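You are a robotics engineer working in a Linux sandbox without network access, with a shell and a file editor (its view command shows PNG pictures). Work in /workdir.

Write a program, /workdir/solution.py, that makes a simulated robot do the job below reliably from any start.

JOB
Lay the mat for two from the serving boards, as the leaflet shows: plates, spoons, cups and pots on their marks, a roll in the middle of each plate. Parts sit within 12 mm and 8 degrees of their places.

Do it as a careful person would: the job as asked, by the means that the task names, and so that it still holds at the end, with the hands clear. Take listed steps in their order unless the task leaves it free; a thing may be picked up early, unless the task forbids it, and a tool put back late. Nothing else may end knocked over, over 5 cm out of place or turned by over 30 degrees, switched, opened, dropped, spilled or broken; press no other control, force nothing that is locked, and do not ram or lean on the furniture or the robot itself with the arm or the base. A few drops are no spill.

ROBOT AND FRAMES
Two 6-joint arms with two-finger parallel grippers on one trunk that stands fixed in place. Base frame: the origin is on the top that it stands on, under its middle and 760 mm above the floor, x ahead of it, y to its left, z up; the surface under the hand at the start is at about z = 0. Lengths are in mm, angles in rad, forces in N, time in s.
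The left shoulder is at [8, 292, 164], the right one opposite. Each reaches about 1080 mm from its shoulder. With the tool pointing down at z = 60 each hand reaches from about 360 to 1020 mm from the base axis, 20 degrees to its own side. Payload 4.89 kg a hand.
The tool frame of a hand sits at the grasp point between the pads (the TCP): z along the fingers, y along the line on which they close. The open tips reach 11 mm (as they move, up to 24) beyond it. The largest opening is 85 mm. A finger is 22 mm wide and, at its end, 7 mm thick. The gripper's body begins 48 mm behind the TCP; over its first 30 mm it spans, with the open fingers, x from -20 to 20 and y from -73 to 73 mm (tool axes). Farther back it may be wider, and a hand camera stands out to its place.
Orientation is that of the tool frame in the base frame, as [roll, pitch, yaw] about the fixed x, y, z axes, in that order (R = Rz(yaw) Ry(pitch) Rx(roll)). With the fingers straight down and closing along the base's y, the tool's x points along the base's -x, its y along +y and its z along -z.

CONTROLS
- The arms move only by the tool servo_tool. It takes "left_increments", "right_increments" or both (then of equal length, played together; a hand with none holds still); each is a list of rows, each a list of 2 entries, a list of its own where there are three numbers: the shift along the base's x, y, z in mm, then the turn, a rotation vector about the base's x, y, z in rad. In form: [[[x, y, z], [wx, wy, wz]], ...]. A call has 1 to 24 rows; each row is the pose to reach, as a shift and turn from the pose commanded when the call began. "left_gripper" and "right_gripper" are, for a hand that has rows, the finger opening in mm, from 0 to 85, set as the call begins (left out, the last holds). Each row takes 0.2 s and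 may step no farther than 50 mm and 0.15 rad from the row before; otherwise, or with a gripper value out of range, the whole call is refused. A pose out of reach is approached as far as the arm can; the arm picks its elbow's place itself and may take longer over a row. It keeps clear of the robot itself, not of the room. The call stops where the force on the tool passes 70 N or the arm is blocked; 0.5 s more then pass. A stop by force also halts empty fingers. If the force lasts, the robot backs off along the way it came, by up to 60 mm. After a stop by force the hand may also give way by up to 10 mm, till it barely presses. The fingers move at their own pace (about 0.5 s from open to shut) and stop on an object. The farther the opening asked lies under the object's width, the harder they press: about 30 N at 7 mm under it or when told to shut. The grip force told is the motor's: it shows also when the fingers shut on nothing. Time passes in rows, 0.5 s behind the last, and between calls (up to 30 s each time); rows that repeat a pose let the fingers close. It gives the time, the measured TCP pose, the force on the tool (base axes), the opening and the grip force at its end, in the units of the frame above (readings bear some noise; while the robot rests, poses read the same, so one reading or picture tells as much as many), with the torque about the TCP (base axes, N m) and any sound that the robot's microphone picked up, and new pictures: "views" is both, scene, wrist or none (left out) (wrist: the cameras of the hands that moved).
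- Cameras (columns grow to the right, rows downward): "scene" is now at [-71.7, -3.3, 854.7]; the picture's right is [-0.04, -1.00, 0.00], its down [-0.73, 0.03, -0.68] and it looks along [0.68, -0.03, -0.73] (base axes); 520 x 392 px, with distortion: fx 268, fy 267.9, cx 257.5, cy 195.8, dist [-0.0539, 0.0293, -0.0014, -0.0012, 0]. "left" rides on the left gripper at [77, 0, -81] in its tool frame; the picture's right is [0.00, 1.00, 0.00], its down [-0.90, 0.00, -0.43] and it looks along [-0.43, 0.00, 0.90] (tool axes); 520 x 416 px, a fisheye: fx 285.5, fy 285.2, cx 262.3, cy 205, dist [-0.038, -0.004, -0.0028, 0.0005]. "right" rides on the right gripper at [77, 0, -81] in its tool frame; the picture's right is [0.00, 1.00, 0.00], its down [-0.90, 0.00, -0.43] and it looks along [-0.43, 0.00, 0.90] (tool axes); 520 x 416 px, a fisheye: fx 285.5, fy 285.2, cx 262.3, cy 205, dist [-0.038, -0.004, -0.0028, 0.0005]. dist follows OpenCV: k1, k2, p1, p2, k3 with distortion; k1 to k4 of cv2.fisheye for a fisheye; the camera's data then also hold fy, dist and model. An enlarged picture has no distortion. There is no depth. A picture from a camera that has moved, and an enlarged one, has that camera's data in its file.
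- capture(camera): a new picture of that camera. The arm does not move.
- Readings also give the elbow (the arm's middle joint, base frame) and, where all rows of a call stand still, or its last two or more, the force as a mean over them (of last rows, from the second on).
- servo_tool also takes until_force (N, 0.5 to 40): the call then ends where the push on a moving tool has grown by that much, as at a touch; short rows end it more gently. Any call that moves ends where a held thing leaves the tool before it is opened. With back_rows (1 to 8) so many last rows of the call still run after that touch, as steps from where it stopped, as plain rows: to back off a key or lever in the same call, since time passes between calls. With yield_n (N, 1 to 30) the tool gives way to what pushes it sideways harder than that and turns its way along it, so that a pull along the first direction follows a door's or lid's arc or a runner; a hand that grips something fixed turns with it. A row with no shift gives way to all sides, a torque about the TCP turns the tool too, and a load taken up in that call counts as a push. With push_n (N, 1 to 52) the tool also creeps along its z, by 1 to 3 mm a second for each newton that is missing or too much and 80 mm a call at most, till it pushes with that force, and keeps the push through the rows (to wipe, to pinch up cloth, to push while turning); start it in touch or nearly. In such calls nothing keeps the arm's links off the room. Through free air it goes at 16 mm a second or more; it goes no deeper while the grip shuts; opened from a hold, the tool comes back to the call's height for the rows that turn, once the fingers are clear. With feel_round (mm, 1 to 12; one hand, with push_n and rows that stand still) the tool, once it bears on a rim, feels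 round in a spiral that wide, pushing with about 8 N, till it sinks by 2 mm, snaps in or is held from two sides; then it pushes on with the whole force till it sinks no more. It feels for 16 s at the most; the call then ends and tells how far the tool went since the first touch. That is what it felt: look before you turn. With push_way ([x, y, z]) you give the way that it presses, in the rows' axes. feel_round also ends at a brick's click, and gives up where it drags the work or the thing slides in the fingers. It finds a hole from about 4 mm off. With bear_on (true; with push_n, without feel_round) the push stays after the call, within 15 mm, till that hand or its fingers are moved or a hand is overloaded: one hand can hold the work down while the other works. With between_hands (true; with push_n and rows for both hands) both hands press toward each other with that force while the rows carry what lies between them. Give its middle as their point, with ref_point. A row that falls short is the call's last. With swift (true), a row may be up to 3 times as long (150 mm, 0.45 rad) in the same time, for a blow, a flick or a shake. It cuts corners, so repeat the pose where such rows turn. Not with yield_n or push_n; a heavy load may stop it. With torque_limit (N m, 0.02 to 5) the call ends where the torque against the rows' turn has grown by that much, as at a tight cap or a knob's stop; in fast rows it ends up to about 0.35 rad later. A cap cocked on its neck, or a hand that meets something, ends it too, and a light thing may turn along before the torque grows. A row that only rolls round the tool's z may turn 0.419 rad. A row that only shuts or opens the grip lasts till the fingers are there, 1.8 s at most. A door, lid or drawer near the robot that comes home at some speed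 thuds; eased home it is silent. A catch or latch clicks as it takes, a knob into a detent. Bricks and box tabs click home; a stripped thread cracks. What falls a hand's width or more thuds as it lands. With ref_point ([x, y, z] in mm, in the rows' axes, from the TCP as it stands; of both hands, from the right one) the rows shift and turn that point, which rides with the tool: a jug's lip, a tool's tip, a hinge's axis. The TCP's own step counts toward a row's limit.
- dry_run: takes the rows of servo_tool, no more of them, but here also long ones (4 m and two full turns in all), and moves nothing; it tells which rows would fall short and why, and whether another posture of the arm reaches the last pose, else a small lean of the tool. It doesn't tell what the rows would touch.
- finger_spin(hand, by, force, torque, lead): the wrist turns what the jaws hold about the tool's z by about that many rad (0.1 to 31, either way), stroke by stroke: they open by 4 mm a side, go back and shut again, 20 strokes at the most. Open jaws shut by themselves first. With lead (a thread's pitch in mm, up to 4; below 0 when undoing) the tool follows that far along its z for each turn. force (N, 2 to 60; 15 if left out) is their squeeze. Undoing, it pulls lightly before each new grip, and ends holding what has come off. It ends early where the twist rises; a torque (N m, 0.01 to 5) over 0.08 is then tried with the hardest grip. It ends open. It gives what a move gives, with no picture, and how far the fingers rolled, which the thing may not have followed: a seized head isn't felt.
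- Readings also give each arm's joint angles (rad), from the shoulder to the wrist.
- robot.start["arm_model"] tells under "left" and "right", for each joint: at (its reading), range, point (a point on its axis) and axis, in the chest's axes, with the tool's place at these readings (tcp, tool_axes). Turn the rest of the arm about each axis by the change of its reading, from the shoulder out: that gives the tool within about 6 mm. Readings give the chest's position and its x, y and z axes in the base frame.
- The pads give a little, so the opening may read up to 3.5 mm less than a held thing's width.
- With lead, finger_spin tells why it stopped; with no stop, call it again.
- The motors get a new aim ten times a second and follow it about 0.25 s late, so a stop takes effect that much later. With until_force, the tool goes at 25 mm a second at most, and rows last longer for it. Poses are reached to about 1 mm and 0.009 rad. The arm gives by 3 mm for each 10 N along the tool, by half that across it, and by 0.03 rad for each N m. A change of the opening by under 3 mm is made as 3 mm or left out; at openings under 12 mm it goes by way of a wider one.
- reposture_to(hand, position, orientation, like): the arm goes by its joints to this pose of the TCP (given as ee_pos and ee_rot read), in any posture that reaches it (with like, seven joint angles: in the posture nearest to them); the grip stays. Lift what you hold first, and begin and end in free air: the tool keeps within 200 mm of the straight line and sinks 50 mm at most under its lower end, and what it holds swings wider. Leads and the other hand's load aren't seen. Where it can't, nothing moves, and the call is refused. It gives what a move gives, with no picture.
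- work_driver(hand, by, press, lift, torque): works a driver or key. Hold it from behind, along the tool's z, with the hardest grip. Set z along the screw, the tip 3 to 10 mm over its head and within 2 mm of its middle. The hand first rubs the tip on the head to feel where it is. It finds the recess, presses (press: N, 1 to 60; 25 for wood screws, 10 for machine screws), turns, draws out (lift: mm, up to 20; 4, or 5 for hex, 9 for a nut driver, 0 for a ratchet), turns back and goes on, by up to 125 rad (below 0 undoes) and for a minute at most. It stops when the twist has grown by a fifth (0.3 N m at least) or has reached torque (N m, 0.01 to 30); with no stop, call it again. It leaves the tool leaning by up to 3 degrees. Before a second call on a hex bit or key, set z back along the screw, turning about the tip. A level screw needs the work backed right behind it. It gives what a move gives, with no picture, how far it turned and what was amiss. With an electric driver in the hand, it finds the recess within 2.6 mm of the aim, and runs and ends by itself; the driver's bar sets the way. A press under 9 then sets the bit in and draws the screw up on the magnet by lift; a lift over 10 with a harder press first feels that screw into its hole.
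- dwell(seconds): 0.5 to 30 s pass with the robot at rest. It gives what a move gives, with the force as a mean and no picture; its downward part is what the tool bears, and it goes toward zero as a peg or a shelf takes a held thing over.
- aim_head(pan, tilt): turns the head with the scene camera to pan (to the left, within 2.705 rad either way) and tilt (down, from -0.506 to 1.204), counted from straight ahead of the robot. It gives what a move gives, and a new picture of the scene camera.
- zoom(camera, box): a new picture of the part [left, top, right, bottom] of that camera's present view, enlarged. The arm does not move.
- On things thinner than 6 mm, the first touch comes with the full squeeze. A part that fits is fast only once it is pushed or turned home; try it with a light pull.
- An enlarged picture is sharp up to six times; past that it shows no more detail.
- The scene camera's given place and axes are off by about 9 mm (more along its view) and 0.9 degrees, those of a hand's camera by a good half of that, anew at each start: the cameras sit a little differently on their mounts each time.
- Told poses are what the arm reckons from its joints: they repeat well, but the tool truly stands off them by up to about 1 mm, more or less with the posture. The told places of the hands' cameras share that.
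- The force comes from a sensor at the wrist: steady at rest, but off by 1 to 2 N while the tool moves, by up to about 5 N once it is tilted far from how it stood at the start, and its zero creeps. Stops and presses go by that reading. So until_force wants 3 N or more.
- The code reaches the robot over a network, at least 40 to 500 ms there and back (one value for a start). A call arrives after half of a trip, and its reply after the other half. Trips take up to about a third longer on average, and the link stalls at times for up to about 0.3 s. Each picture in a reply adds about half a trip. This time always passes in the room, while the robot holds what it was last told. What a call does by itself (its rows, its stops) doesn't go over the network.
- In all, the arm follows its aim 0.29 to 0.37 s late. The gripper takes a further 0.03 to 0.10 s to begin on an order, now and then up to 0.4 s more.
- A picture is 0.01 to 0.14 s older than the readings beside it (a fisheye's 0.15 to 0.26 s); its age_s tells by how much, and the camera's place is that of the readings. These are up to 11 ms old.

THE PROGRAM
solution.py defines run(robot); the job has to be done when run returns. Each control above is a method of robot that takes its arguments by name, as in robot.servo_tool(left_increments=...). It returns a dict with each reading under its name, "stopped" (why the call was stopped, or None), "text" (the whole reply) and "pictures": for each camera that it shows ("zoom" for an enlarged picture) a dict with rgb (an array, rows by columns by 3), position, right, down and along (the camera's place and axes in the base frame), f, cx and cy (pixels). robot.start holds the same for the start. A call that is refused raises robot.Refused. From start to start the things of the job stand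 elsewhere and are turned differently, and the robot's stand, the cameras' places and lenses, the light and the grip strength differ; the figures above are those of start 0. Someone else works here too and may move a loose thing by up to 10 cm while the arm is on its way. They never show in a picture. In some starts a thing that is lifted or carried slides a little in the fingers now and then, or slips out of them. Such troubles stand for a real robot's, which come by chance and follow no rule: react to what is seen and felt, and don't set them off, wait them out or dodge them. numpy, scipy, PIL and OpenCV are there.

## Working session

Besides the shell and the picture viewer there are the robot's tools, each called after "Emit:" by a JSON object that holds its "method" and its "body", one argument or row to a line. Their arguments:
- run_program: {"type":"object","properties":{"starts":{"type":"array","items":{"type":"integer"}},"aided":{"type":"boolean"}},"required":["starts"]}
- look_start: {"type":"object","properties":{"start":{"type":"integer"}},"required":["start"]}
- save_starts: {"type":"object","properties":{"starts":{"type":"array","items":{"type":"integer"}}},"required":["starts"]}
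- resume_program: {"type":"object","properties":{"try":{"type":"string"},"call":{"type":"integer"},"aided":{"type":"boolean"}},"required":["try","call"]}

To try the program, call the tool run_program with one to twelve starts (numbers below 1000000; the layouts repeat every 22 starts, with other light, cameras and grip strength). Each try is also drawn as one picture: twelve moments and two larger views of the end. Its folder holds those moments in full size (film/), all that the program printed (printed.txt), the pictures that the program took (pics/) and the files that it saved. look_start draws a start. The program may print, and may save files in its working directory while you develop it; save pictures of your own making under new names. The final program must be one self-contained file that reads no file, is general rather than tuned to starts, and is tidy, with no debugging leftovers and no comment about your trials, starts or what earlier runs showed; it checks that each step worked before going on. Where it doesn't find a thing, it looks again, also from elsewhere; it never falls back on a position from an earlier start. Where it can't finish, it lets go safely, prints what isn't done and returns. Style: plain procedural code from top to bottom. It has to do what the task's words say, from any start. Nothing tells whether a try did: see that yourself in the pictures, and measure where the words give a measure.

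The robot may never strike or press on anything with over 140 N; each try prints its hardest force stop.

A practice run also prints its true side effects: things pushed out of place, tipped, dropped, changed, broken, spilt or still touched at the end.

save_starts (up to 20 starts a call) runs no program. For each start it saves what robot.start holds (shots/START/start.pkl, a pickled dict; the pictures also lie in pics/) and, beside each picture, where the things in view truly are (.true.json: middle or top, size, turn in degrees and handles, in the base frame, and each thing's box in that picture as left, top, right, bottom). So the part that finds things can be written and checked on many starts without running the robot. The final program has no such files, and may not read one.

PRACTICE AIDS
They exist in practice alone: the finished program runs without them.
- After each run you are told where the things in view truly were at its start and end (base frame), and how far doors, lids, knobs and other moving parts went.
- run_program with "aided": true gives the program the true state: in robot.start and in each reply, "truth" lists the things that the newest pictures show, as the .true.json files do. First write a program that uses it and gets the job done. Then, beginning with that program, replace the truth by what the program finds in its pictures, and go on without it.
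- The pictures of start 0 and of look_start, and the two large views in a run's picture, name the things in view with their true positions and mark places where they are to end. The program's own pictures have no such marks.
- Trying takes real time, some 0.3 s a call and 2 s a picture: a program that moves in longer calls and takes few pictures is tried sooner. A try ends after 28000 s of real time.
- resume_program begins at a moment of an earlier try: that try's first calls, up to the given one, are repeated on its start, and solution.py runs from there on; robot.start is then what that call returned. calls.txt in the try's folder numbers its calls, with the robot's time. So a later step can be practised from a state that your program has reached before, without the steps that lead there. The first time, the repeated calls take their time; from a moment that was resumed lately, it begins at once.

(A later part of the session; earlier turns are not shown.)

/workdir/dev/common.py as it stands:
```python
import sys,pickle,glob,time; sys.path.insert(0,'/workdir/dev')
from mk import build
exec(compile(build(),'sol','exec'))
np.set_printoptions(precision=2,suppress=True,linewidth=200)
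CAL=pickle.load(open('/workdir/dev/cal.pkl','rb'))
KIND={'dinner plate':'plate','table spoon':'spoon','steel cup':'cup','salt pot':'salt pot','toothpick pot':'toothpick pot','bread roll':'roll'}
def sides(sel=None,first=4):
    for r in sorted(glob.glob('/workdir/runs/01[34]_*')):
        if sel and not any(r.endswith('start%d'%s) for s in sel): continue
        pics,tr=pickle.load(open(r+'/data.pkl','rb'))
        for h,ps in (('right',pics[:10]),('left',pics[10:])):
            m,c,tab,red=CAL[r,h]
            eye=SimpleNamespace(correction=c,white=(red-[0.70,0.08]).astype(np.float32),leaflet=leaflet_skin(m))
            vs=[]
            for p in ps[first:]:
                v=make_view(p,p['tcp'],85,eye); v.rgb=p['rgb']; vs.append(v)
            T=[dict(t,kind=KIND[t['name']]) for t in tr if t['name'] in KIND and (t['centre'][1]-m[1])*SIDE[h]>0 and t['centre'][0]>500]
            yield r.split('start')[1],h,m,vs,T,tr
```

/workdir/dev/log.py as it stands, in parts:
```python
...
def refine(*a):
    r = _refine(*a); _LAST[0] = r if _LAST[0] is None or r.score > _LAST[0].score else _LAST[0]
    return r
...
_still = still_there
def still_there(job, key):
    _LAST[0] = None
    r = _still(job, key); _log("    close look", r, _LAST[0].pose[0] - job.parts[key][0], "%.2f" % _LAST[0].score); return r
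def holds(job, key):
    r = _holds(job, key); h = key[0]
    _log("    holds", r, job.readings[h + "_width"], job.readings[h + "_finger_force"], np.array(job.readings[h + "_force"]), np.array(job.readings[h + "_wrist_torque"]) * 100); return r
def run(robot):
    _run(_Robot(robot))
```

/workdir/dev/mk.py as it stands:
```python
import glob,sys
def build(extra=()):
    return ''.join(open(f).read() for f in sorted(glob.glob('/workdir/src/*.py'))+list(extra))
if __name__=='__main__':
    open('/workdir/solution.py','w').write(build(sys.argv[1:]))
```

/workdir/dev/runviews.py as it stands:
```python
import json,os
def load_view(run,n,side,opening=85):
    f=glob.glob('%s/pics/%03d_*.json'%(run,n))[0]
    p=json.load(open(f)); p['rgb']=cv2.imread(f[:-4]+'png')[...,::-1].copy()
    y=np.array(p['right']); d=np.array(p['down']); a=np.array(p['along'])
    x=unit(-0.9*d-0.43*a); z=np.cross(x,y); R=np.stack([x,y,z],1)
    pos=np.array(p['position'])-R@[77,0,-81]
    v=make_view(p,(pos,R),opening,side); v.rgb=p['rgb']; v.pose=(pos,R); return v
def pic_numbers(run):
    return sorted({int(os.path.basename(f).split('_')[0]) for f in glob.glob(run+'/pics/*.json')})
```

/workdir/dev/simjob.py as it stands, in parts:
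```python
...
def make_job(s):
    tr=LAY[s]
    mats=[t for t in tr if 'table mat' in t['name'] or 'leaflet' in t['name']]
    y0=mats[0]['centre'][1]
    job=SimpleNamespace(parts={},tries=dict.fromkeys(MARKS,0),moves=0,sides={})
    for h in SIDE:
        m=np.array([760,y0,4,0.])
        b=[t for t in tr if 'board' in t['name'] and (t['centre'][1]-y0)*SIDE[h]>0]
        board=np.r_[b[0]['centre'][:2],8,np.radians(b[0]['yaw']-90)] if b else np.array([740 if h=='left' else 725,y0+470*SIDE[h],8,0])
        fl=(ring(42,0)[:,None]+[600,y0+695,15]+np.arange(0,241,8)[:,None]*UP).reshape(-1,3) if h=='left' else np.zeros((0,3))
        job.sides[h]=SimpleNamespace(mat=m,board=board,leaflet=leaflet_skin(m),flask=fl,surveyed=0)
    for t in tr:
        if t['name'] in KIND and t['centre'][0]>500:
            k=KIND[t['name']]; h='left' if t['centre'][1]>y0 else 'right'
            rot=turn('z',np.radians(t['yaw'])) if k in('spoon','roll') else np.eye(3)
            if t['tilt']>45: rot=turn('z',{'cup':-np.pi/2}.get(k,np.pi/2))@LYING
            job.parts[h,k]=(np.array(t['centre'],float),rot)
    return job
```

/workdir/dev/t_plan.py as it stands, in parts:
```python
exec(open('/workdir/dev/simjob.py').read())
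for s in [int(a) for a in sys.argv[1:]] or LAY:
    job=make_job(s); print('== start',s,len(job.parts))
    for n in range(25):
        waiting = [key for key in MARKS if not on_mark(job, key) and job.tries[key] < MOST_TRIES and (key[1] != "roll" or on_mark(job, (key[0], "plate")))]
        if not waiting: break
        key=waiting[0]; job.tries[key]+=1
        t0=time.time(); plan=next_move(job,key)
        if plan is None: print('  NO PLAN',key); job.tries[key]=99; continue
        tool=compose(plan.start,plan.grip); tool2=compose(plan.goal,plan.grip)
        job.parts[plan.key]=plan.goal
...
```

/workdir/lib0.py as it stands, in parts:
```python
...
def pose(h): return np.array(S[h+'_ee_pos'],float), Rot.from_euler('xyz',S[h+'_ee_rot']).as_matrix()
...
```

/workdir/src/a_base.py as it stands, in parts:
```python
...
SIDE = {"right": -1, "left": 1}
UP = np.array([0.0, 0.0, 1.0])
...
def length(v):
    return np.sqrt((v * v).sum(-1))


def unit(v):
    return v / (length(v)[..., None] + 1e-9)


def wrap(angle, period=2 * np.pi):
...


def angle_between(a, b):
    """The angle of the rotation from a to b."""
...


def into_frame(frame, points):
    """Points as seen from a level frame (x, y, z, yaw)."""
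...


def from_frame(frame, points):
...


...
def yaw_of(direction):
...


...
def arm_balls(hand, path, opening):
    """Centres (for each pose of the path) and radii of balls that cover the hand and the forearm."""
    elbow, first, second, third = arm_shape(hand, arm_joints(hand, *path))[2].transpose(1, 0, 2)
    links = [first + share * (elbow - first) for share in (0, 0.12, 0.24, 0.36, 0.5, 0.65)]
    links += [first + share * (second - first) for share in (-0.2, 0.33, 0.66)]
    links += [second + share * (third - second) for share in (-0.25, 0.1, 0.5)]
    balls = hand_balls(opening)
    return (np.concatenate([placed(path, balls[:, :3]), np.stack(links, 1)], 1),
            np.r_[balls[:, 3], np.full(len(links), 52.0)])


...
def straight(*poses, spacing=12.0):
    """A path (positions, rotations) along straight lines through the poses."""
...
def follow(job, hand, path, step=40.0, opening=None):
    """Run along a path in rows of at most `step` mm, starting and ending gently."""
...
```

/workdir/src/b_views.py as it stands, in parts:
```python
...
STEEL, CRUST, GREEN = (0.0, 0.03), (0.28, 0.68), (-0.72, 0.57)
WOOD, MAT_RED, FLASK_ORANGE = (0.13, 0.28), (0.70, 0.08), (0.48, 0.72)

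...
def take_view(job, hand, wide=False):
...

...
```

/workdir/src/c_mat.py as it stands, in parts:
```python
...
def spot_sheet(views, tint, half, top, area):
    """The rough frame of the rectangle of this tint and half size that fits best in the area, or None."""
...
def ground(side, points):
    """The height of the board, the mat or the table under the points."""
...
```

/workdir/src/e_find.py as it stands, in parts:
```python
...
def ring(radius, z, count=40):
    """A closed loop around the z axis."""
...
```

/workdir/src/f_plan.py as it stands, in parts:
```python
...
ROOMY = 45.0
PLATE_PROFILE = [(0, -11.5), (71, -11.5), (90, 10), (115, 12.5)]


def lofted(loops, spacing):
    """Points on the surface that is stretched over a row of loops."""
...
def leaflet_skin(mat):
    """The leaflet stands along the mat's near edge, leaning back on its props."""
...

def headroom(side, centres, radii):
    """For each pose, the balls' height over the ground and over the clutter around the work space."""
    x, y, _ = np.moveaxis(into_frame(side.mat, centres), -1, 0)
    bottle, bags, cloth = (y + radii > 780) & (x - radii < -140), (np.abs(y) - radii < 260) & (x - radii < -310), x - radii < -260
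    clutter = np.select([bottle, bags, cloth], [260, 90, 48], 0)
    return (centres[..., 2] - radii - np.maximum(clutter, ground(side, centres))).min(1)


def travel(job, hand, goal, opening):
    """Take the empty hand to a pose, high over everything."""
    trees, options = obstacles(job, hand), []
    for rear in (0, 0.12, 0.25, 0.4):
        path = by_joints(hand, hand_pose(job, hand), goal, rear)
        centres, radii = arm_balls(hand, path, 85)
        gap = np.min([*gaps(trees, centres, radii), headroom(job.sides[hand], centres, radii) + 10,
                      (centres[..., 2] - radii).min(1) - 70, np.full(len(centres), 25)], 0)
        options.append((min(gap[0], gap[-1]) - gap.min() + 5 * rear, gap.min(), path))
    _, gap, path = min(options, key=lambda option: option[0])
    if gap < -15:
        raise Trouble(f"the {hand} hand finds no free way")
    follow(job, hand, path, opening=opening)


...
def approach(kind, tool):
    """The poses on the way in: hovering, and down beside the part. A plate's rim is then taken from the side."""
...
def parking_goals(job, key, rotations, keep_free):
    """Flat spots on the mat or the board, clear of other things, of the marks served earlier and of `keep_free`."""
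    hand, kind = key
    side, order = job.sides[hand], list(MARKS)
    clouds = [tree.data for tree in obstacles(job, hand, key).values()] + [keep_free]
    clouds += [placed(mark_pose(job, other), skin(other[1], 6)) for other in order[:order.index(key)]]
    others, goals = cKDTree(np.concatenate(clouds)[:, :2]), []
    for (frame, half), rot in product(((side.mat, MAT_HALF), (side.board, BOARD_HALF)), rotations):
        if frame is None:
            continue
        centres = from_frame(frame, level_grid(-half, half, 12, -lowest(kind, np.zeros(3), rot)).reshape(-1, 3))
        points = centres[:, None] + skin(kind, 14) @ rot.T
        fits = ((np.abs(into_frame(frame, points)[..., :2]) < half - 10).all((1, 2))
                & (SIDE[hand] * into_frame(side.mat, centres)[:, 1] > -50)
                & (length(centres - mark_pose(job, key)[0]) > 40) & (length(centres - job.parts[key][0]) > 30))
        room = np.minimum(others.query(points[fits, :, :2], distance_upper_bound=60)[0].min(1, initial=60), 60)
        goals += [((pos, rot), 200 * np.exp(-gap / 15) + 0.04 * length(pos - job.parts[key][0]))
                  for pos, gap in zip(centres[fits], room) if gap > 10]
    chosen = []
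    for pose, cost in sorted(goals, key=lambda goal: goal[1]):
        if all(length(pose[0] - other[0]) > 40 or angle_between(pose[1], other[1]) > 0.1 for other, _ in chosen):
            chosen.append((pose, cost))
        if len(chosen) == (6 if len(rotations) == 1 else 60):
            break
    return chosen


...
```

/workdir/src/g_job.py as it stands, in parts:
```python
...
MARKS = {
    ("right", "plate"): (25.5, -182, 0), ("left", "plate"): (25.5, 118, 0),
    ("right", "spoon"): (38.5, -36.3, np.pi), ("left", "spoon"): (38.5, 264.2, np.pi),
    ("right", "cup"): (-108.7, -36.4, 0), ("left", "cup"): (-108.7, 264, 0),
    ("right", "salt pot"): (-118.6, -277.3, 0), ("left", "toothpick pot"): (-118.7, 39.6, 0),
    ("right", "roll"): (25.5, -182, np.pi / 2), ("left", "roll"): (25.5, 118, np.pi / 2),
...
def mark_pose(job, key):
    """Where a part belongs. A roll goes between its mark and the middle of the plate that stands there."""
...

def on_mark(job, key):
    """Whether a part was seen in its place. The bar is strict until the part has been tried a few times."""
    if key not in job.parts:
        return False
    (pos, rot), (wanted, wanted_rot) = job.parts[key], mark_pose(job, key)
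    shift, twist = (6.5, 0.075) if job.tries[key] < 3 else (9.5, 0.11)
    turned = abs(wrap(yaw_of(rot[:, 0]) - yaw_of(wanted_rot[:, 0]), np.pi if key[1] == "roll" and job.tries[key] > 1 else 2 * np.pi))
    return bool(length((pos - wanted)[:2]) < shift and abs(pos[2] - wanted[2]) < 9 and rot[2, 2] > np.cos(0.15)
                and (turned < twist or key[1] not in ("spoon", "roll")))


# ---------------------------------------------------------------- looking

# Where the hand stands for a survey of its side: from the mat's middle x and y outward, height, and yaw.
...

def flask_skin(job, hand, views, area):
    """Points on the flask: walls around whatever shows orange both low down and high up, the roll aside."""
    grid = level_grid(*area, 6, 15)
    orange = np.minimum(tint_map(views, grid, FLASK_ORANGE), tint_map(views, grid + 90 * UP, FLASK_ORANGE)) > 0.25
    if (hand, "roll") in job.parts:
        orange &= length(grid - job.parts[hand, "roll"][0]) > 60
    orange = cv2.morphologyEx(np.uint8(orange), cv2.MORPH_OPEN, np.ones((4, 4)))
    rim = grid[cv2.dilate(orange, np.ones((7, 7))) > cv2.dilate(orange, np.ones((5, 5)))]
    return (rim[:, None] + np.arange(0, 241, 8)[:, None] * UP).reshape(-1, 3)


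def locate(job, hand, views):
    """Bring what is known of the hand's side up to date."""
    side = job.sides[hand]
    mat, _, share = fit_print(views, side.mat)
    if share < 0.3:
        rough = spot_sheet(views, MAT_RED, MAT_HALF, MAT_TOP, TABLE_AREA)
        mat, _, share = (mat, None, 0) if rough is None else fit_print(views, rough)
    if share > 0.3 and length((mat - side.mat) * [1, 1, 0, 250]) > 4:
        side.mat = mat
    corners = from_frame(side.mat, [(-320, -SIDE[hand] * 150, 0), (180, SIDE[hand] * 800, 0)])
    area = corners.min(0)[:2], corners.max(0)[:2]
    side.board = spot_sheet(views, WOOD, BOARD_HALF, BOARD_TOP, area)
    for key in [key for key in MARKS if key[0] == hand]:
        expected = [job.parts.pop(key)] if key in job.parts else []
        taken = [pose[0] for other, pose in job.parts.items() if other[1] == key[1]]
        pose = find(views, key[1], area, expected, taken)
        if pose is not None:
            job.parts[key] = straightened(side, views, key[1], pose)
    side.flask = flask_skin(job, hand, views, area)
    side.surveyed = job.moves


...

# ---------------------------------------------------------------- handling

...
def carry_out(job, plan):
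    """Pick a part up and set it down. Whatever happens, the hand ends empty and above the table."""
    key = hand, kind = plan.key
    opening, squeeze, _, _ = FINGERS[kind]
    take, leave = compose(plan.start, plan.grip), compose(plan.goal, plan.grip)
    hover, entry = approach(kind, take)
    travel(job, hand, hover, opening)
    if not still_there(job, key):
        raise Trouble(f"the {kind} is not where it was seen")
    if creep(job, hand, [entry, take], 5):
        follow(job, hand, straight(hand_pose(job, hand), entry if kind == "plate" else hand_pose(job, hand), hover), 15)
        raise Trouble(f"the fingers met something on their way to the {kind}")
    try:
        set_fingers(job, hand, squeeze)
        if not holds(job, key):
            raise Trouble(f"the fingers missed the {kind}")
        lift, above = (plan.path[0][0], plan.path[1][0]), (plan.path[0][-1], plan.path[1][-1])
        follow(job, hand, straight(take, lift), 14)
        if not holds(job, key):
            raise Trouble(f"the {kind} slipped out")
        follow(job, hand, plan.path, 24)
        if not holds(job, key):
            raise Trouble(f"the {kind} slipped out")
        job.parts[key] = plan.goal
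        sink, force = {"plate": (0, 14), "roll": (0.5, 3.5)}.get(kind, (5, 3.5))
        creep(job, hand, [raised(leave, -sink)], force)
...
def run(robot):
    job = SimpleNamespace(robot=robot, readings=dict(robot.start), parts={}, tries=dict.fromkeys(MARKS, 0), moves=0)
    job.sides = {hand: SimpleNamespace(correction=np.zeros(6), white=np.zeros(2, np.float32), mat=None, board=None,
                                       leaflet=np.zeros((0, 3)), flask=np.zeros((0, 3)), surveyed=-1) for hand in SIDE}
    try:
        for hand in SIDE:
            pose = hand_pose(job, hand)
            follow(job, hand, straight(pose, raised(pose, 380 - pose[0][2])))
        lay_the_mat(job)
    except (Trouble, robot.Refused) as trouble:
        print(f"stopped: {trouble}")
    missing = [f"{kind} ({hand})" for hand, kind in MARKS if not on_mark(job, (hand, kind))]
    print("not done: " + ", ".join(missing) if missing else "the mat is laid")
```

View /workdir/v/a.png

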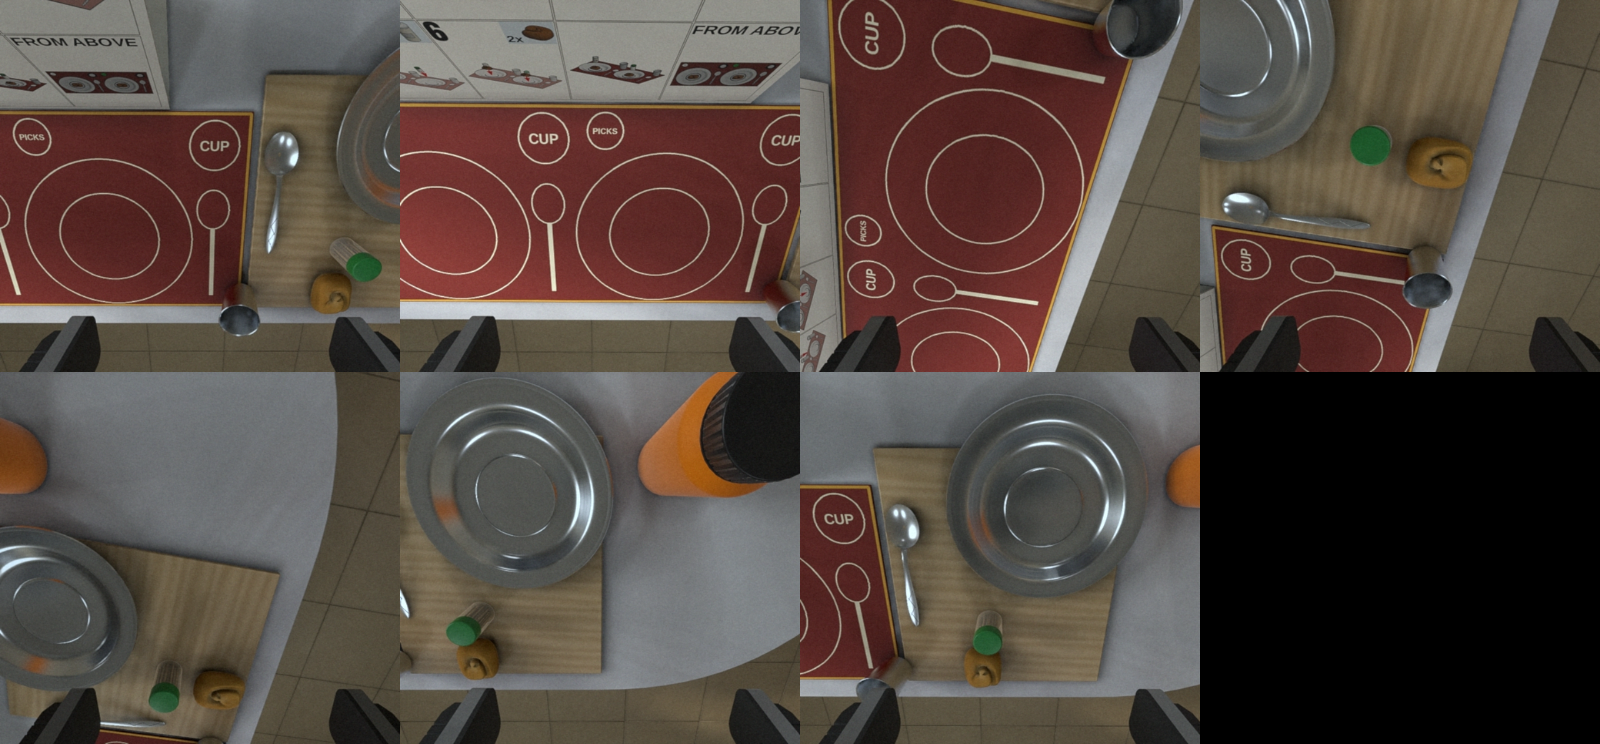

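```bash
cd /workdir && python - <<'E'
s=open('src/g_job.py').read()
a=s.index("def flask_skin"); b=s.index("def locate(job")
s=s[:a]+'''def area_of(side, *corners):
    """The bounds in the base frame of a rectangle that is given from the mat's middle."""
    corners = from_frame(side.mat, [(x, y, 0) for x, y in corners])
    return corners.min(0)[:2], corners.max(0)[:2]


'''+s[b:]
s=s.replace('''    corners = from_frame(side.mat, [(-320, -SIDE[hand] * 150, 0), (180, SIDE[hand] * 800, 0)])
    area = corners.min(0)[:2], corners.max(0)[:2]
''','''    area = area_of(side, (-320, -SIDE[hand] * 150), (180, SIDE[hand] * 800))
''')
s=s.replace('''    side.flask = flask_skin(job, hand, views, area)
''','''    flask = spot_sheet(views, FLASK_ORANGE, np.full(2, 31), 6, area_of(side, (-300, SIDE[hand] * 560), (0, SIDE[hand] * 830)))
    if flask is not None and all(length((flask[:3] - pose[0])[:2]) > 45 for pose in job.parts.values()):
        side.flask = flask[:3] * [1, 1, 0] + lofted([ring(*size) for size in FLASK_PROFILE], 6)
''')
open('src/g_job.py','w').write(s)
s=open('src/f_plan.py').read()
s=s.replace('''PLATE_PROFILE = [(0, -11.5), (71, -11.5), (90, 10), (115, 12.5)]
''','''# Profiles as (radius, height).
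PLATE_PROFILE = [(0, -11.5), (71, -11.5), (90, 10), (115, 12.5)]
FLASK_PROFILE = [(38, 0), (38, 205), (30, 225), (30, 253), (0, 253)]
# Boxes around the clutter beside the work space, from the mat's middle: the bottle, the bags and the low things.
KEEP_OUT = np.array([[(-260, 785, -50), (-150, 1000, 238)], [(-700, -260, -50), (-310, 260, 86)],
                     [(-700, -1000, -50), (-260, 1000, 44)]])
''')
a=s.index('def headroom'); b=s.index('def travel')
s=s[:a]+'''def headroom(side, centres, radii):
    """For each pose, the balls' least gap to the ground and to the clutter around the work space."""
    local = into_frame(side.mat, centres)
    distances = [length(local - np.clip(local, low, high)) for low, high in KEEP_OUT]
    return (np.min(distances + [centres[..., 2] - ground(side, centres)], 0) - radii).min(1)


'''+s[b:]
s=s.replace('''        goals += [((pos, rot), 200 * np.exp(-gap / 15) + 0.04 * length(pos - job.parts[key][0]))
''','''        askew = angle_between(rot, mark_pose(job, key)[1]) if kind in ("spoon", "roll") else 0
        goals += [((pos, rot), 200 * np.exp(-gap / 15) + 0.04 * length(pos - job.parts[key][0]) + 20 * askew)
''')
open('src/f_plan.py','w').write(s)
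s=open('src/a_base.py').read()
s=s.replace("np.full(len(links), 52.0)","np.full(len(links), 46.0)")
s=s.replace("for share in (0, 0.12, 0.24, 0.36, 0.5, 0.65)]","for share in np.arange(0, 0.7, 0.08)]")
open('src/a_base.py','w').write(s)
s=open('dev/simjob.py').read()
s=s.replace("(ring(42,0)[:,None]+[600,y0+695,15]+np.arange(0,241,8)[:,None]*UP).reshape(-1,3)","np.array([600,y0+695,0])+lofted([ring(*size) for size in FLASK_PROFILE], 6)")
open('dev/simjob.py','w').write(s)
E
cat > dev/t_v.py <<'E'
exec(open('/workdir/dev/common.py').read()); exec(open('/workdir/dev/runviews.py').read())
run='runs/015_start0'; N=pic_numbers(run)
m=np.array([760.4,-39.9,4,0]); side=SimpleNamespace(mat=m,correction=np.array([-6.1,-0.2,4.6,15.4,4.4,-5.5]),white=np.zeros(2,np.float32),leaflet=leaflet_skin(m))
ns=[n for n in N if n>25][2:9]
vs=[load_view(run,n,side) for n in ns]
print(spot_sheet(vs, FLASK_ORANGE, np.full(2, 31), 6, area_of(side, (-300, 560), (0, 830))))
for s,h,m,vs,T,tr in sides([24,27,29,32,33,39,42,43]):
    side.mat=m; f=spot_sheet(vs, FLASK_ORANGE, np.full(2, 31), 6, area_of(side, (-300, SIDE[h]*560), (0, SIDE[h]*830)))
    print(s,h,f if f is None else f-[0,m[1],0,0])
E
python dev/t_v.py; python dev/t_plan.py 17 20 | cut -c1-170
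```

```text
[596.4  656.1    6.    -0.36]
24 right None
24 left [601.04 696.37   6.     0.21]
27 right None
27 left [600.52 696.2    6.     0.36]
29 right None
29 left None
32 right None
32 left [600.04 692.23   6.     0.12]
33 right None
33 left [599.66 695.48   6.     0.21]
39 right None
39 left None
42 right None
42 left [599.21 696.14   6.     0.27]
43 right None
43 left [602.05 696.17   6.     0.42]
== start 17 10
  right cup           PARK cost 73 [ 879. -352.   43.] -> [ 831. -612.   42.] z [ 0.  0. -1.] [ 0.  0. -1.] lift 130 1.5s
  right plate          cost 48 [ 675. -543.   22.] -> [ 786. -222.   18.] z [ 0.2   0.74 -0.64] [ 0.    0.76 -0.64] lift 125 0.4s
  left  plate          cost 53 [690. 463.  22.] -> [786.  78.  18.] z [-0.38 -0.66 -0.64] [-0.2  -0.74 -0.64] lift 125 0.3s
  right spoon          cost 66 [ 667. -387.   16.] -> [798. -76.  12.] z [ 0.  0. -1.] [ 0.  0. -1.] lift 70 0.3s
  left  spoon         PARK cost 36 [660. 267.  10.] -> [678. 388.  16.] z [ 0.  0. -1.] [ 0.  0. -1.] lift 32 0.6s
  left  spoon          cost 38 [678. 388.  16.] -> [798. 224.  12.] z [ 0.  0. -1.] [ 0.  0. -1.] lift 45 0.1s
  right cup            cost 39 [ 831. -612.   42.] -> [651. -76.  40.] z [ 0.06  0.24 -0.97] [-0.21  0.12 -0.97] lift 70 0.8s
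  left  cup            cost 26 [907. 323.  44.] -> [651. 224.  40.] z [ 0.  0. -1.] [ 0.  0. -1.] lift 45 0.4s
  right salt pot       cost 38 [ 892. -557.   45.] -> [ 641. -317.   41.] z [ 0.    0.25 -0.97] [-0.06  0.24 -0.97] lift 100 0.5s
  left  toothpick pot  cost 65 [833. 632.  18.] -> [641.  -0.  41.] z [-0.   -0.42 -0.91] [-0.78 -0.45 -0.42] lift 123 0.6s
  right roll           cost 47 [ 855. -480.   28.] -> [ 786. -222.   26.] z [ 0.  0. -1.] [ 0.  0. -1.] lift 70 0.6s
  left  roll           cost 45 [870. 400.  28.] -> [786.  78.  26.] z [ 0.  0. -1.] [ 0.  0. -1.] lift 70 0.5s
== start 20 10
  right plate          cost 94 [ 675. -493.   22.] -> [ 786. -175.   18.] z [ 0.54  0.54 -0.64] [ 0.54  0.54 -0.64] lift 200 0.5s
  left  plate          cost 90 [589. 510.  22.] -> [786. 125.  18.] z [-0.38  0.66 -0.64] [ 0.54 -0.54 -0.64] lift 235 0.8s
  right spoon          cost 52 [ 705. -335.   16.] -> [798. -29.  12.] z [ 0.  0. -1.] [ 0.  0. -1.] lift 70 0.3s
  left  cup           PARK cost 22 [836. 392.  44.] -> [870. 498.  42.] z [ 0.  0. -1.] [ 0.  0. -1.] lift 25 0.9s
  left  spoon          cost 43 [768. 411.  16.] -> [798. 271.  12.] z [ 0.  0. -1.] [ 0.  0. -1.] lift 45 0.1s
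  right cup            cost 36 [ 855. -345.   44.] -> [651. -29.  40.] z [-0.12  0.21 -0.97] [-0.21  0.12 -0.97] lift 70 0.7s
  left  cup            cost 27 [870. 498.  42.] -> [651. 271.  40.] z [ 0.06 -0.24 -0.97] [-0.   -0.25 -0.97] lift 45 0.4s
  right salt pot       cost 26 [ 873. -418.   45.] -> [ 641. -270.   41.] z [ 0.  0. -1.] [ 0.  0. -1.] lift 70 0.4s
  left  toothpick pot  cost 58 [907. 601.  45.] -> [641.  47.  41.] z [-0.12  0.21 -0.97] [-0.12  0.21 -0.97] lift 100 0.8s
  right roll           cost 46 [ 860. -582.   28.] -> [ 786. -175.   26.] z [ 0.  0. -1.] [ 0.  0. -1.] lift 70 0.3s
  left  roll           cost 74 [816. 619.  28.] -> [786. 125.  26.] z [-0.1  -0.28 -0.96] [ 0.    0.3  -0.96] lift 70 0.4s
```

```bash
cd /workdir && sed -i 's/(0.48, 0.72)/(0.45, 0.56)/' src/b_views.py && python dev/t_v.py | grep -v "right None" && python - <<'E'
s=open('src/g_job.py').read()
old=s[s.index("def on_mark"):s.index("# ---------------------------------------------------------------- looking")]
new='''def on_mark(job, key):
    """Whether a part was seen in its place. The bar is strict until it has been met or tried for a few times."""
    if key not in job.parts:
        return False
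    (pos, rot), (wanted, wanted_rot) = job.parts[key], mark_pose(job, key)
    strict = job.tries[key] < 3 and key not in job.laid
    shift, twist = (6.0, 0.07) if strict else (9.0, 0.11)
    turned = abs(wrap(yaw_of(rot[:, 0]) - yaw_of(wanted_rot[:, 0]), np.pi if key[1] == "roll" and not strict else 2 * np.pi))
    return bool(length((pos - wanted)[:2]) < shift and abs(pos[2] - wanted[2]) < 9 and rot[2, 2] > np.cos(0.15)
                and (turned < twist or key[1] not in ("spoon", "roll")))


'''
s=s.replace(old,new)
s=s.replace('''    side.surveyed = job.moves
''','''    job.laid = {key for key in MARKS if on_mark(job, key)}
    side.surveyed = job.moves
''')
s=s.replace("parts={}, tries=","parts={}, laid=set(), doubted={}, tries=")
old=s[s.index("def still_there"):s.index("# ---------------------------------------------------------------- handling")]
new='''def still_there(job, key):
    """A last look from close by. A doubt does not count if a survey has already settled it."""
    pose = job.parts[key]
    found = refine([take_view(job, key[0], wide=True)], key[1], [pose], (3, 3, 0.1, 0, 0, 0.03))
    if found.score > 0.12 and length(found.pose[0] - pose[0]) < 7 or length(job.doubted.pop(key, 1e4) - pose[0]) < 4:
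        return True
    job.doubted[key] = pose[0]
    return False


'''
s=s.replace(old,new)
s=s.replace("length(job.doubted.pop(key, 1e4) - pose[0])","length(job.doubted.pop(key, 1e4) - pose[0])")
s=s.replace('''        lift, above = (plan.path[0][0], plan.path[1][0]), (plan.path[0][-1], plan.path[1][-1])
        follow(job, hand, straight(take, lift), 14)''','''        follow(job, hand, straight(take, (plan.path[0][0], plan.path[1][0])), 14)''')
s=s.replace('''    hover, entry = approach(kind, take)
    travel(job, hand, hover, opening)''','''    if kind == "plate":  # its far edge lands first and holds it back
        leave = leave[0] + 5.5 * unit(leave[1][:, 2] * [1, 1, 0]), leave[1]
    hover, entry = approach(kind, take)
    travel(job, hand, hover, opening)''')
open('src/g_job.py','w').write(s)
s=open('dev/simjob.py').read()
s=s.replace("parts={},tries","parts={},laid=set(),doubted={},tries")
open('dev/simjob.py','w').write(s)
E
python dev/mk.py dev/log.py
```

```text
[600.4  652.1    6.    -0.51]
24 left [601.04 692.37   6.     0.27]
27 left [600.52 692.2    6.     0.42]
29 left [601.36 696.58   6.     0.27]
32 left [600.04 692.23   6.     0.21]
33 left [599.66 691.48   6.     0.36]
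39 left [600.35 696.11   6.     0.42]
42 left [599.21 692.14   6.     0.27]
43 left [602.05 692.17   6.     0.42]
```

Emit:
{"method": "run_program", "body": {
  "starts": [2,10,17,20,11,12],
  "aided": true
}}

```text
start 2: the program ran to its end; ended at 1232 s after 583 calls; force stops 0; side effects: none; picture: runs/016_start2/film.png
truly, at the start (base frame, mm): dinner plate middle [650.0, -559.0, 22.0], turned 89.0 degrees; table spoon middle [688.0, -343.0, 11.0], turned -4.0 degrees; steel cup middle [810.0, -650.0, 44.0], turned -2.0 degrees; bread roll middle [881.0, -511.0, 26.0], turned 97.0 degrees; salt pot middle [796.0, -398.0, 45.0], turned 110.0 degrees; dinner plate middle [690.0, 463.0, 22.0], turned 90.0 degrees; table spoon middle [722.0, 278.0, 14.0], turned 9.0 degrees; steel cup middle [886.0, 298.0, 44.0], turned 113.0 degrees; bread roll middle [870.0, 400.0, 28.0], turned -180.0 degrees; toothpick pot middle [852.0, 465.0, 45.0], turned -64.0 degrees; table laying leaflet middle [535.0, -40.0, 143.0], turned 90.0 degrees; printed table mat middle [760.0, -40.0, 2.0], turned 90.0 degrees; toothpick tube middle [263.0, -211.0, 11.0], turned -44.0 degrees; left serving board middle [701.0, -527.0, 4.0], turned 89.0 degrees; lid middle [249.0, -226.0, 11.0], turned -44.0 degrees; red cloth middle [408.0, -651.0, 13.0], its own corners [[357.0, -520.0, 3.0], [331.0, -669.0, 6.0], [351.0, -742.0, 23.0], [466.0, -549.0, 21.0]], 51% lying open
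truly, at the end (base frame, mm): dinner plate middle [650.0, -559.0, 22.0], turned 89.0 degrees; table spoon middle [688.0, -344.0, 11.0], turned -4.0 degrees; steel cup middle [653.0, -75.0, 40.0], turned 49.0 degrees; bread roll middle [881.0, -511.0, 26.0], turned 97.0 degrees; salt pot middle [642.0, -316.0, 41.0], turned 121.0 degrees; dinner plate middle [788.0, 79.0, 18.0], turned 3.0 degrees; table spoon middle [801.0, 225.0, 12.0], turned 180.0 degrees; steel cup middle [653.0, 224.0, 40.0], turned 113.0 degrees; bread roll middle [788.0, 81.0, 27.0], turned 89.0 degrees; toothpick pot middle [643.0, 0.0, 41.0], turned -62.0 degrees; lid middle [600.0, 655.0, 238.0], turned -90.0 degrees; orange flask middle [600.0, 655.0, 124.0], turned -90.0 degrees; left serving board middle [701.0, -527.0, 4.0], turned 89.0 degrees; right serving board middle [740.0, 430.0, 4.0], turned 90.0 degrees; lid middle [570.0, 785.0, 226.0], turned -90.0 degrees; drinking bottle middle [570.0, 785.0, 117.0], turned -90.0 degrees
the fingers met something on their way to the spoon; looking again
the fingers met something on their way to the spoon; looking again
the fingers met something on their way to the spoon; looking again
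the fingers met something on their way to the spoon; looking again
the fingers met something on their way to the spoon; looking again
the fingers met something on their way to the spoon; looking again
the fingers met something on their way to the spoon; looking again
the plate is not where it was seen; looking again
the fingers met something on their way to the spoon; looking again
the spoon is not where it was seen; looking again
the fingers met something on their way to the spoon; looking again
the fingers met something on their way to the spoon; looking again
the fingers met something on their way to the spoon; looking again
the fingers met something on their way to the spoon; looking again
the spoon is not where it was seen; looking again
the fingers met something on their way to the roll; looking again
not done: plate (right), spoon (right), roll (right)

start 10: the program ran to its end; ended at 1431 s after 605 calls; force stops 0; side effects: none; picture: runs/016_start10/film.png
truly, at the start (base frame, mm): dinner plate middle [645.0, -608.0, 22.0], turned 88.0 degrees; table spoon middle [761.0, -380.0, 14.0], turned -82.0 degrees; steel cup middle [894.0, -366.0, 44.0], turned 80.0 degrees; bread roll middle [855.0, -480.0, 28.0], turned 180.0 degrees; salt pot middle [876.0, -600.0, 45.0], turned 116.0 degrees; dinner plate middle [620.0, 458.0, 22.0], turned 0.0 degrees; table spoon middle [720.0, 305.0, 16.0], turned 180.0 degrees; steel cup middle [582.0, 225.0, 25.0], turned 156.0 degrees; bread roll middle [806.0, 505.0, 28.0], turned -27.0 degrees; toothpick pot middle [787.0, 407.0, 45.0], turned -88.0 degrees; table laying leaflet middle [535.0, -40.0, 143.0], turned 90.0 degrees; red cloth middle [408.0, -651.0, 13.0], its own corners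 [[357.0, -520.0, 3.0], [331.0, -669.0, 6.0], [351.0, -742.0, 23.0], [466.0, -549.0, 21.0]], 51% lying open; spoon middle [426.0, -875.0, 8.0], turned 90.0 degrees; bag of rolls middle [253.0, 80.0, 30.0]; printed table mat middle [760.0, -40.0, 2.0], turned 90.0 degrees; pot holder middle [292.0, 287.0, 9.0]
truly, at the end (base frame, mm): dinner plate middle [785.0, -222.0, 18.0], turned 119.0 degrees; table spoon middle [798.0, -77.0, 12.0], turned 180.0 degrees; steel cup middle [653.0, -77.0, 40.0], turned 111.0 degrees; bread roll middle [787.0, -222.0, 27.0], turned 90.0 degrees; salt pot middle [642.0, -319.0, 41.0], turned 137.0 degrees; dinner plate middle [793.0, 101.0, 18.0], turned 34.0 degrees; table spoon middle [726.0, 315.0, 16.0], turned 179.0 degrees; steel cup middle [652.0, 217.0, 40.0], turned 102.0 degrees; bread roll middle [806.0, 505.0, 28.0], turned -27.0 degrees; toothpick pot middle [643.0, -1.0, 41.0], turned -110.0 degrees; orange flask middle [600.0, 655.0, 124.0], turned -90.0 degrees; left serving board middle [725.0, -510.0, 4.0], turned 90.0 degrees; right serving board middle [740.0, 430.0, 4.0], turned 90.0 degrees
the spoon is not where it was seen; looking again
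the cup is not where it was seen; looking again
not done: plate (left), spoon (left), roll (left)

start 17: the program ran to its end; ended at 1612 s after 645 calls; force stops 0; side effects: none; picture: runs/016_start17/film.png
truly, at the start (base frame, mm): dinner plate middle [675.0, -543.0, 22.0], turned 90.0 degrees; table spoon middle [667.0, -387.0, 16.0], turned -4.0 degrees; steel cup middle [879.0, -352.0, 43.0], turned -176.0 degrees; bread roll middle [855.0, -480.0, 28.0], turned 180.0 degrees; salt pot middle [892.0, -557.0, 45.0], turned -155.0 degrees; dinner plate middle [690.0, 463.0, 22.0], turned 90.0 degrees; table spoon middle [660.0, 267.0, 10.0], turned 1.0 degrees; steel cup middle [907.0, 323.0, 44.0], turned 152.0 degrees; bread roll middle [870.0, 400.0, 28.0], turned 180.0 degrees; toothpick pot middle [833.0, 632.0, 18.0], turned 3.0 degrees; table laying leaflet middle [535.0, -40.0, 143.0], turned 90.0 degrees; printed table mat middle [760.0, -40.0, 2.0], turned 90.0 degrees; left serving board middle [725.0, -510.0, 4.0], turned 90.0 degrees; red cloth middle [408.0, -651.0, 13.0], its own corners [[357.0, -520.0, 3.0], [330.0, -669.0, 6.0], [351.0, -742.0, 23.0], [466.0, -549.0, 21.0]], 51% lying open; right serving board middle [740.0, 430.0, 4.0], turned 90.0 degrees; toothpick tube middle [263.0, -211.0, 11.0], turned -44.0 degrees
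truly, at the end (base frame, mm): dinner plate middle [787.0, -251.0, 18.0], turned 103.0 degrees; table spoon middle [798.0, -77.0, 12.0], turned 180.0 degrees; steel cup middle [651.0, -77.0, 40.0], turned -113.0 degrees; bread roll middle [855.0, -479.0, 28.0], turned 180.0 degrees; salt pot middle [642.0, -317.0, 41.0], turned 155.0 degrees; dinner plate middle [787.0, 108.0, 18.0], turned 12.0 degrees; table spoon middle [677.0, 387.0, 16.0], turned -180.0 degrees; steel cup middle [651.0, 224.0, 40.0], turned 146.0 degrees; bread roll middle [870.0, 400.0, 28.0], turned 180.0 degrees; toothpick pot middle [642.0, -1.0, 41.0], turned 109.0 degrees; orange flask middle [600.0, 655.0, 124.0], turned -90.0 degrees; left serving board middle [725.0, -509.0, 4.0], turned 90.0 degrees; right serving board middle [740.0, 430.0, 4.0], turned 90.0 degrees
the fingers met something on their way to the plate; looking again
the fingers met something on their way to the plate; looking again
the fingers met something on their way to the plate; looking again
the fingers met something on their way to the plate; looking again
the fingers met something on their way to the plate; looking again
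not done: plate (right), plate (left), spoon (left), roll (right), roll (left)

start 20: the program ran to its end; ended at 821 s after 336 calls; force stops 0; side effects: none; picture: runs/016_start20/film.png
truly, at the start (base frame, mm): dinner plate middle [675.0, -493.0, 22.0], turned 90.0 degrees; table spoon middle [705.0, -335.0, 16.0], turned 180.0 degrees; steel cup middle [855.0, -345.0, 44.0], turned 90.0 degrees; bread roll middle [860.0, -582.0, 28.0], turned 153.0 degrees; salt pot middle [873.0, -418.0, 45.0], turned 126.0 degrees; dinner plate middle [589.0, 510.0, 22.0], turned -94.0 degrees; table spoon middle [768.0, 411.0, 16.0], turned -90.0 degrees; steel cup middle [836.0, 392.0, 44.0], turned -165.0 degrees; bread roll middle [816.0, 619.0, 28.0], turned -109.0 degrees; toothpick pot middle [907.0, 601.0, 45.0], turned 28.0 degrees; left serving board middle [725.0, -460.0, 4.0], turned 90.0 degrees; table laying leaflet middle [538.0, 7.0, 143.0], turned 90.0 degrees; printed table mat middle [760.0, 10.0, 2.0], turned 90.0 degrees; pot holder middle [292.0, 337.0, 9.0]; right serving board middle [740.0, 480.0, 4.0], turned 90.0 degrees; bag of rolls middle [253.0, 130.0, 30.0]
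truly, at the end (base frame, mm): dinner plate middle [787.0, -171.0, 18.0], turned 90.0 degrees; table spoon middle [799.0, -26.0, 12.0], turned 180.0 degrees; steel cup middle [652.0, -27.0, 40.0], turned 132.0 degrees; bread roll middle [787.0, -172.0, 27.0], turned 90.0 degrees; salt pot middle [643.0, -267.0, 41.0], turned 131.0 degrees; dinner plate middle [790.0, 128.0, 18.0], turned 103.0 degrees; table spoon middle [799.0, 274.0, 12.0], turned -180.0 degrees; steel cup middle [652.0, 274.0, 40.0], turned -169.0 degrees; bread roll middle [787.0, 128.0, 27.0], turned 91.0 degrees; toothpick pot middle [642.0, 49.0, 41.0], turned 30.0 degrees; orange flask middle [600.0, 705.0, 124.0], turned -90.0 degrees; left serving board middle [725.0, -460.0, 4.0], turned 90.0 degrees; right serving board middle [740.0, 480.0, 4.0], turned 90.0 degrees; drinking bottle middle [570.0, 835.0, 117.0], turned -90.0 degrees
the left hand was held up on its way (stopped in row 8 (left hand): the held thing left the tool; the commanded pose is now the measured one); looking again
the mat is laid

start 11: the program ran to its end; ended at 723 s after 334 calls; force stops 0; side effects: none; picture: runs/016_start11/film.png
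truly, at the start (base frame, mm): dinner plate middle [665.0, -663.0, 22.0], turned 170.0 degrees; table spoon middle [643.0, -482.0, 16.0], turned -1.0 degrees; steel cup middle [883.0, -481.0, 44.0], turned 2.0 degrees; bread roll middle [884.0, -596.0, 28.0], turned -159.0 degrees; salt pot middle [799.0, -489.0, 45.0], turned -106.0 degrees; dinner plate middle [690.0, 363.0, 22.0], turned 90.0 degrees; table spoon middle [702.0, 142.0, 14.0], turned 114.0 degrees; steel cup middle [872.0, 198.0, 44.0], turned 174.0 degrees; bread roll middle [903.0, 301.0, 28.0], turned -11.0 degrees; toothpick pot middle [801.0, 182.0, 45.0], turned 166.0 degrees; toothpick tube middle [263.0, -311.0, 11.0], turned -44.0 degrees; table laying leaflet middle [535.0, -140.0, 143.0], turned 90.0 degrees; lid middle [249.0, -326.0, 11.0], turned -44.0 degrees; bag of snacks middle [296.0, -196.0, 32.0]; right serving board middle [740.0, 330.0, 4.0], turned 90.0 degrees; printed table mat middle [760.0, -140.0, 2.0], turned 90.0 degrees
truly, at the end (base frame, mm): dinner plate middle [788.0, -321.0, 18.0], turned 155.0 degrees; table spoon middle [800.0, -175.0, 12.0], turned 179.0 degrees; steel cup middle [653.0, -176.0, 40.0], turned 20.0 degrees; bread roll middle [787.0, -320.0, 27.0], turned 89.0 degrees; salt pot middle [643.0, -417.0, 41.0], turned -103.0 degrees; dinner plate middle [790.0, -23.0, 18.0], turned 151.0 degrees; table spoon middle [799.0, 124.0, 12.0], turned -179.0 degrees; steel cup middle [652.0, 122.0, 40.0], turned 167.0 degrees; bread roll middle [788.0, -21.0, 27.0], turned 92.0 degrees; toothpick pot middle [644.0, -99.0, 41.0], turned 159.0 degrees; orange flask middle [600.0, 555.0, 124.0], turned -90.0 degrees; left serving board middle [720.0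, -614.0, 4.0], turned 89.0 degrees; right serving board middle [740.0, 330.0, 4.0], turned 90.0 degrees
the mat is laid

start 12: the program ran to its end; ended at 822 s after 354 calls; force stops 0; side effects: none; picture: runs/016_start12/film.png
truly, at the start (base frame, mm): dinner plate middle [675.0, -543.0, 22.0], turned 90.0 degrees; table spoon middle [705.0, -385.0, 16.0], turned 180.0 degrees; steel cup middle [874.0, -349.0, 43.0], turned 76.0 degrees; bread roll middle [855.0, -480.0, 28.0], turned 180.0 degrees; salt pot middle [847.0, -637.0, 45.0], turned 111.0 degrees; dinner plate middle [690.0, 463.0, 22.0], turned 90.0 degrees; table spoon middle [692.0, 246.0, 14.0], turned 109.0 degrees; steel cup middle [882.0, 302.0, 44.0], turned 95.0 degrees; bread roll middle [925.0, 448.0, 25.0], turned -78.0 degrees; toothpick pot middle [857.0, 545.0, 45.0], turned -130.0 degrees; table laying leaflet middle [535.0, -40.0, 143.0], turned 90.0 degrees; left serving board middle [725.0, -510.0, 4.0], turned 90.0 degrees; printed table mat middle [760.0, -40.0, 2.0], turned 90.0 degrees; red cloth middle [408.0, -651.0, 13.0], its own corners [[357.0, -520.0, 3.0], [330.0, -669.0, 6.0], [351.0, -742.0, 23.0], [466.0, -549.0, 21.0]], 51% lying open; bag of snacks middle [296.0, -96.0, 32.0]; bag of rolls middle [253.0, 80.0, 30.0]
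truly, at the end (base frame, mm): dinner plate middle [783.0, -224.0, 18.0], turned 92.0 degrees; table spoon middle [799.0, -77.0, 12.0], turned 180.0 degrees; steel cup middle [650.0, -76.0, 40.0], turned 109.0 degrees; bread roll middle [784.0, -225.0, 27.0], turned 91.0 degrees; salt pot middle [642.0, -317.0, 41.0], turned 126.0 degrees; dinner plate middle [788.0, 79.0, 18.0], turned 137.0 degrees; table spoon middle [798.0, 224.0, 12.0], turned 180.0 degrees; steel cup middle [653.0, 222.0, 40.0], turned 88.0 degrees; bread roll middle [790.0, 77.0, 27.0], turned 89.0 degrees; toothpick pot middle [642.0, -1.0, 41.0], turned -164.0 degrees; orange flask middle [600.0, 655.0, 124.0], turned -90.0 degrees; left serving board middle [725.0, -510.0, 4.0], turned 90.0 degrees; right serving board middle [740.0, 430.0, 4.0], turned 90.0 degrees; red cloth middle [408.0, -651.0, 13.0], its own corners [[357.0, -520.0, 3.0], [330.0, -669.0, 6.0], [351.0, -742.0, 23.0], [466.0, -549.0, 21.0]], 51% lying open
the fingers missed the spoon; looking again
the mat is laid
```

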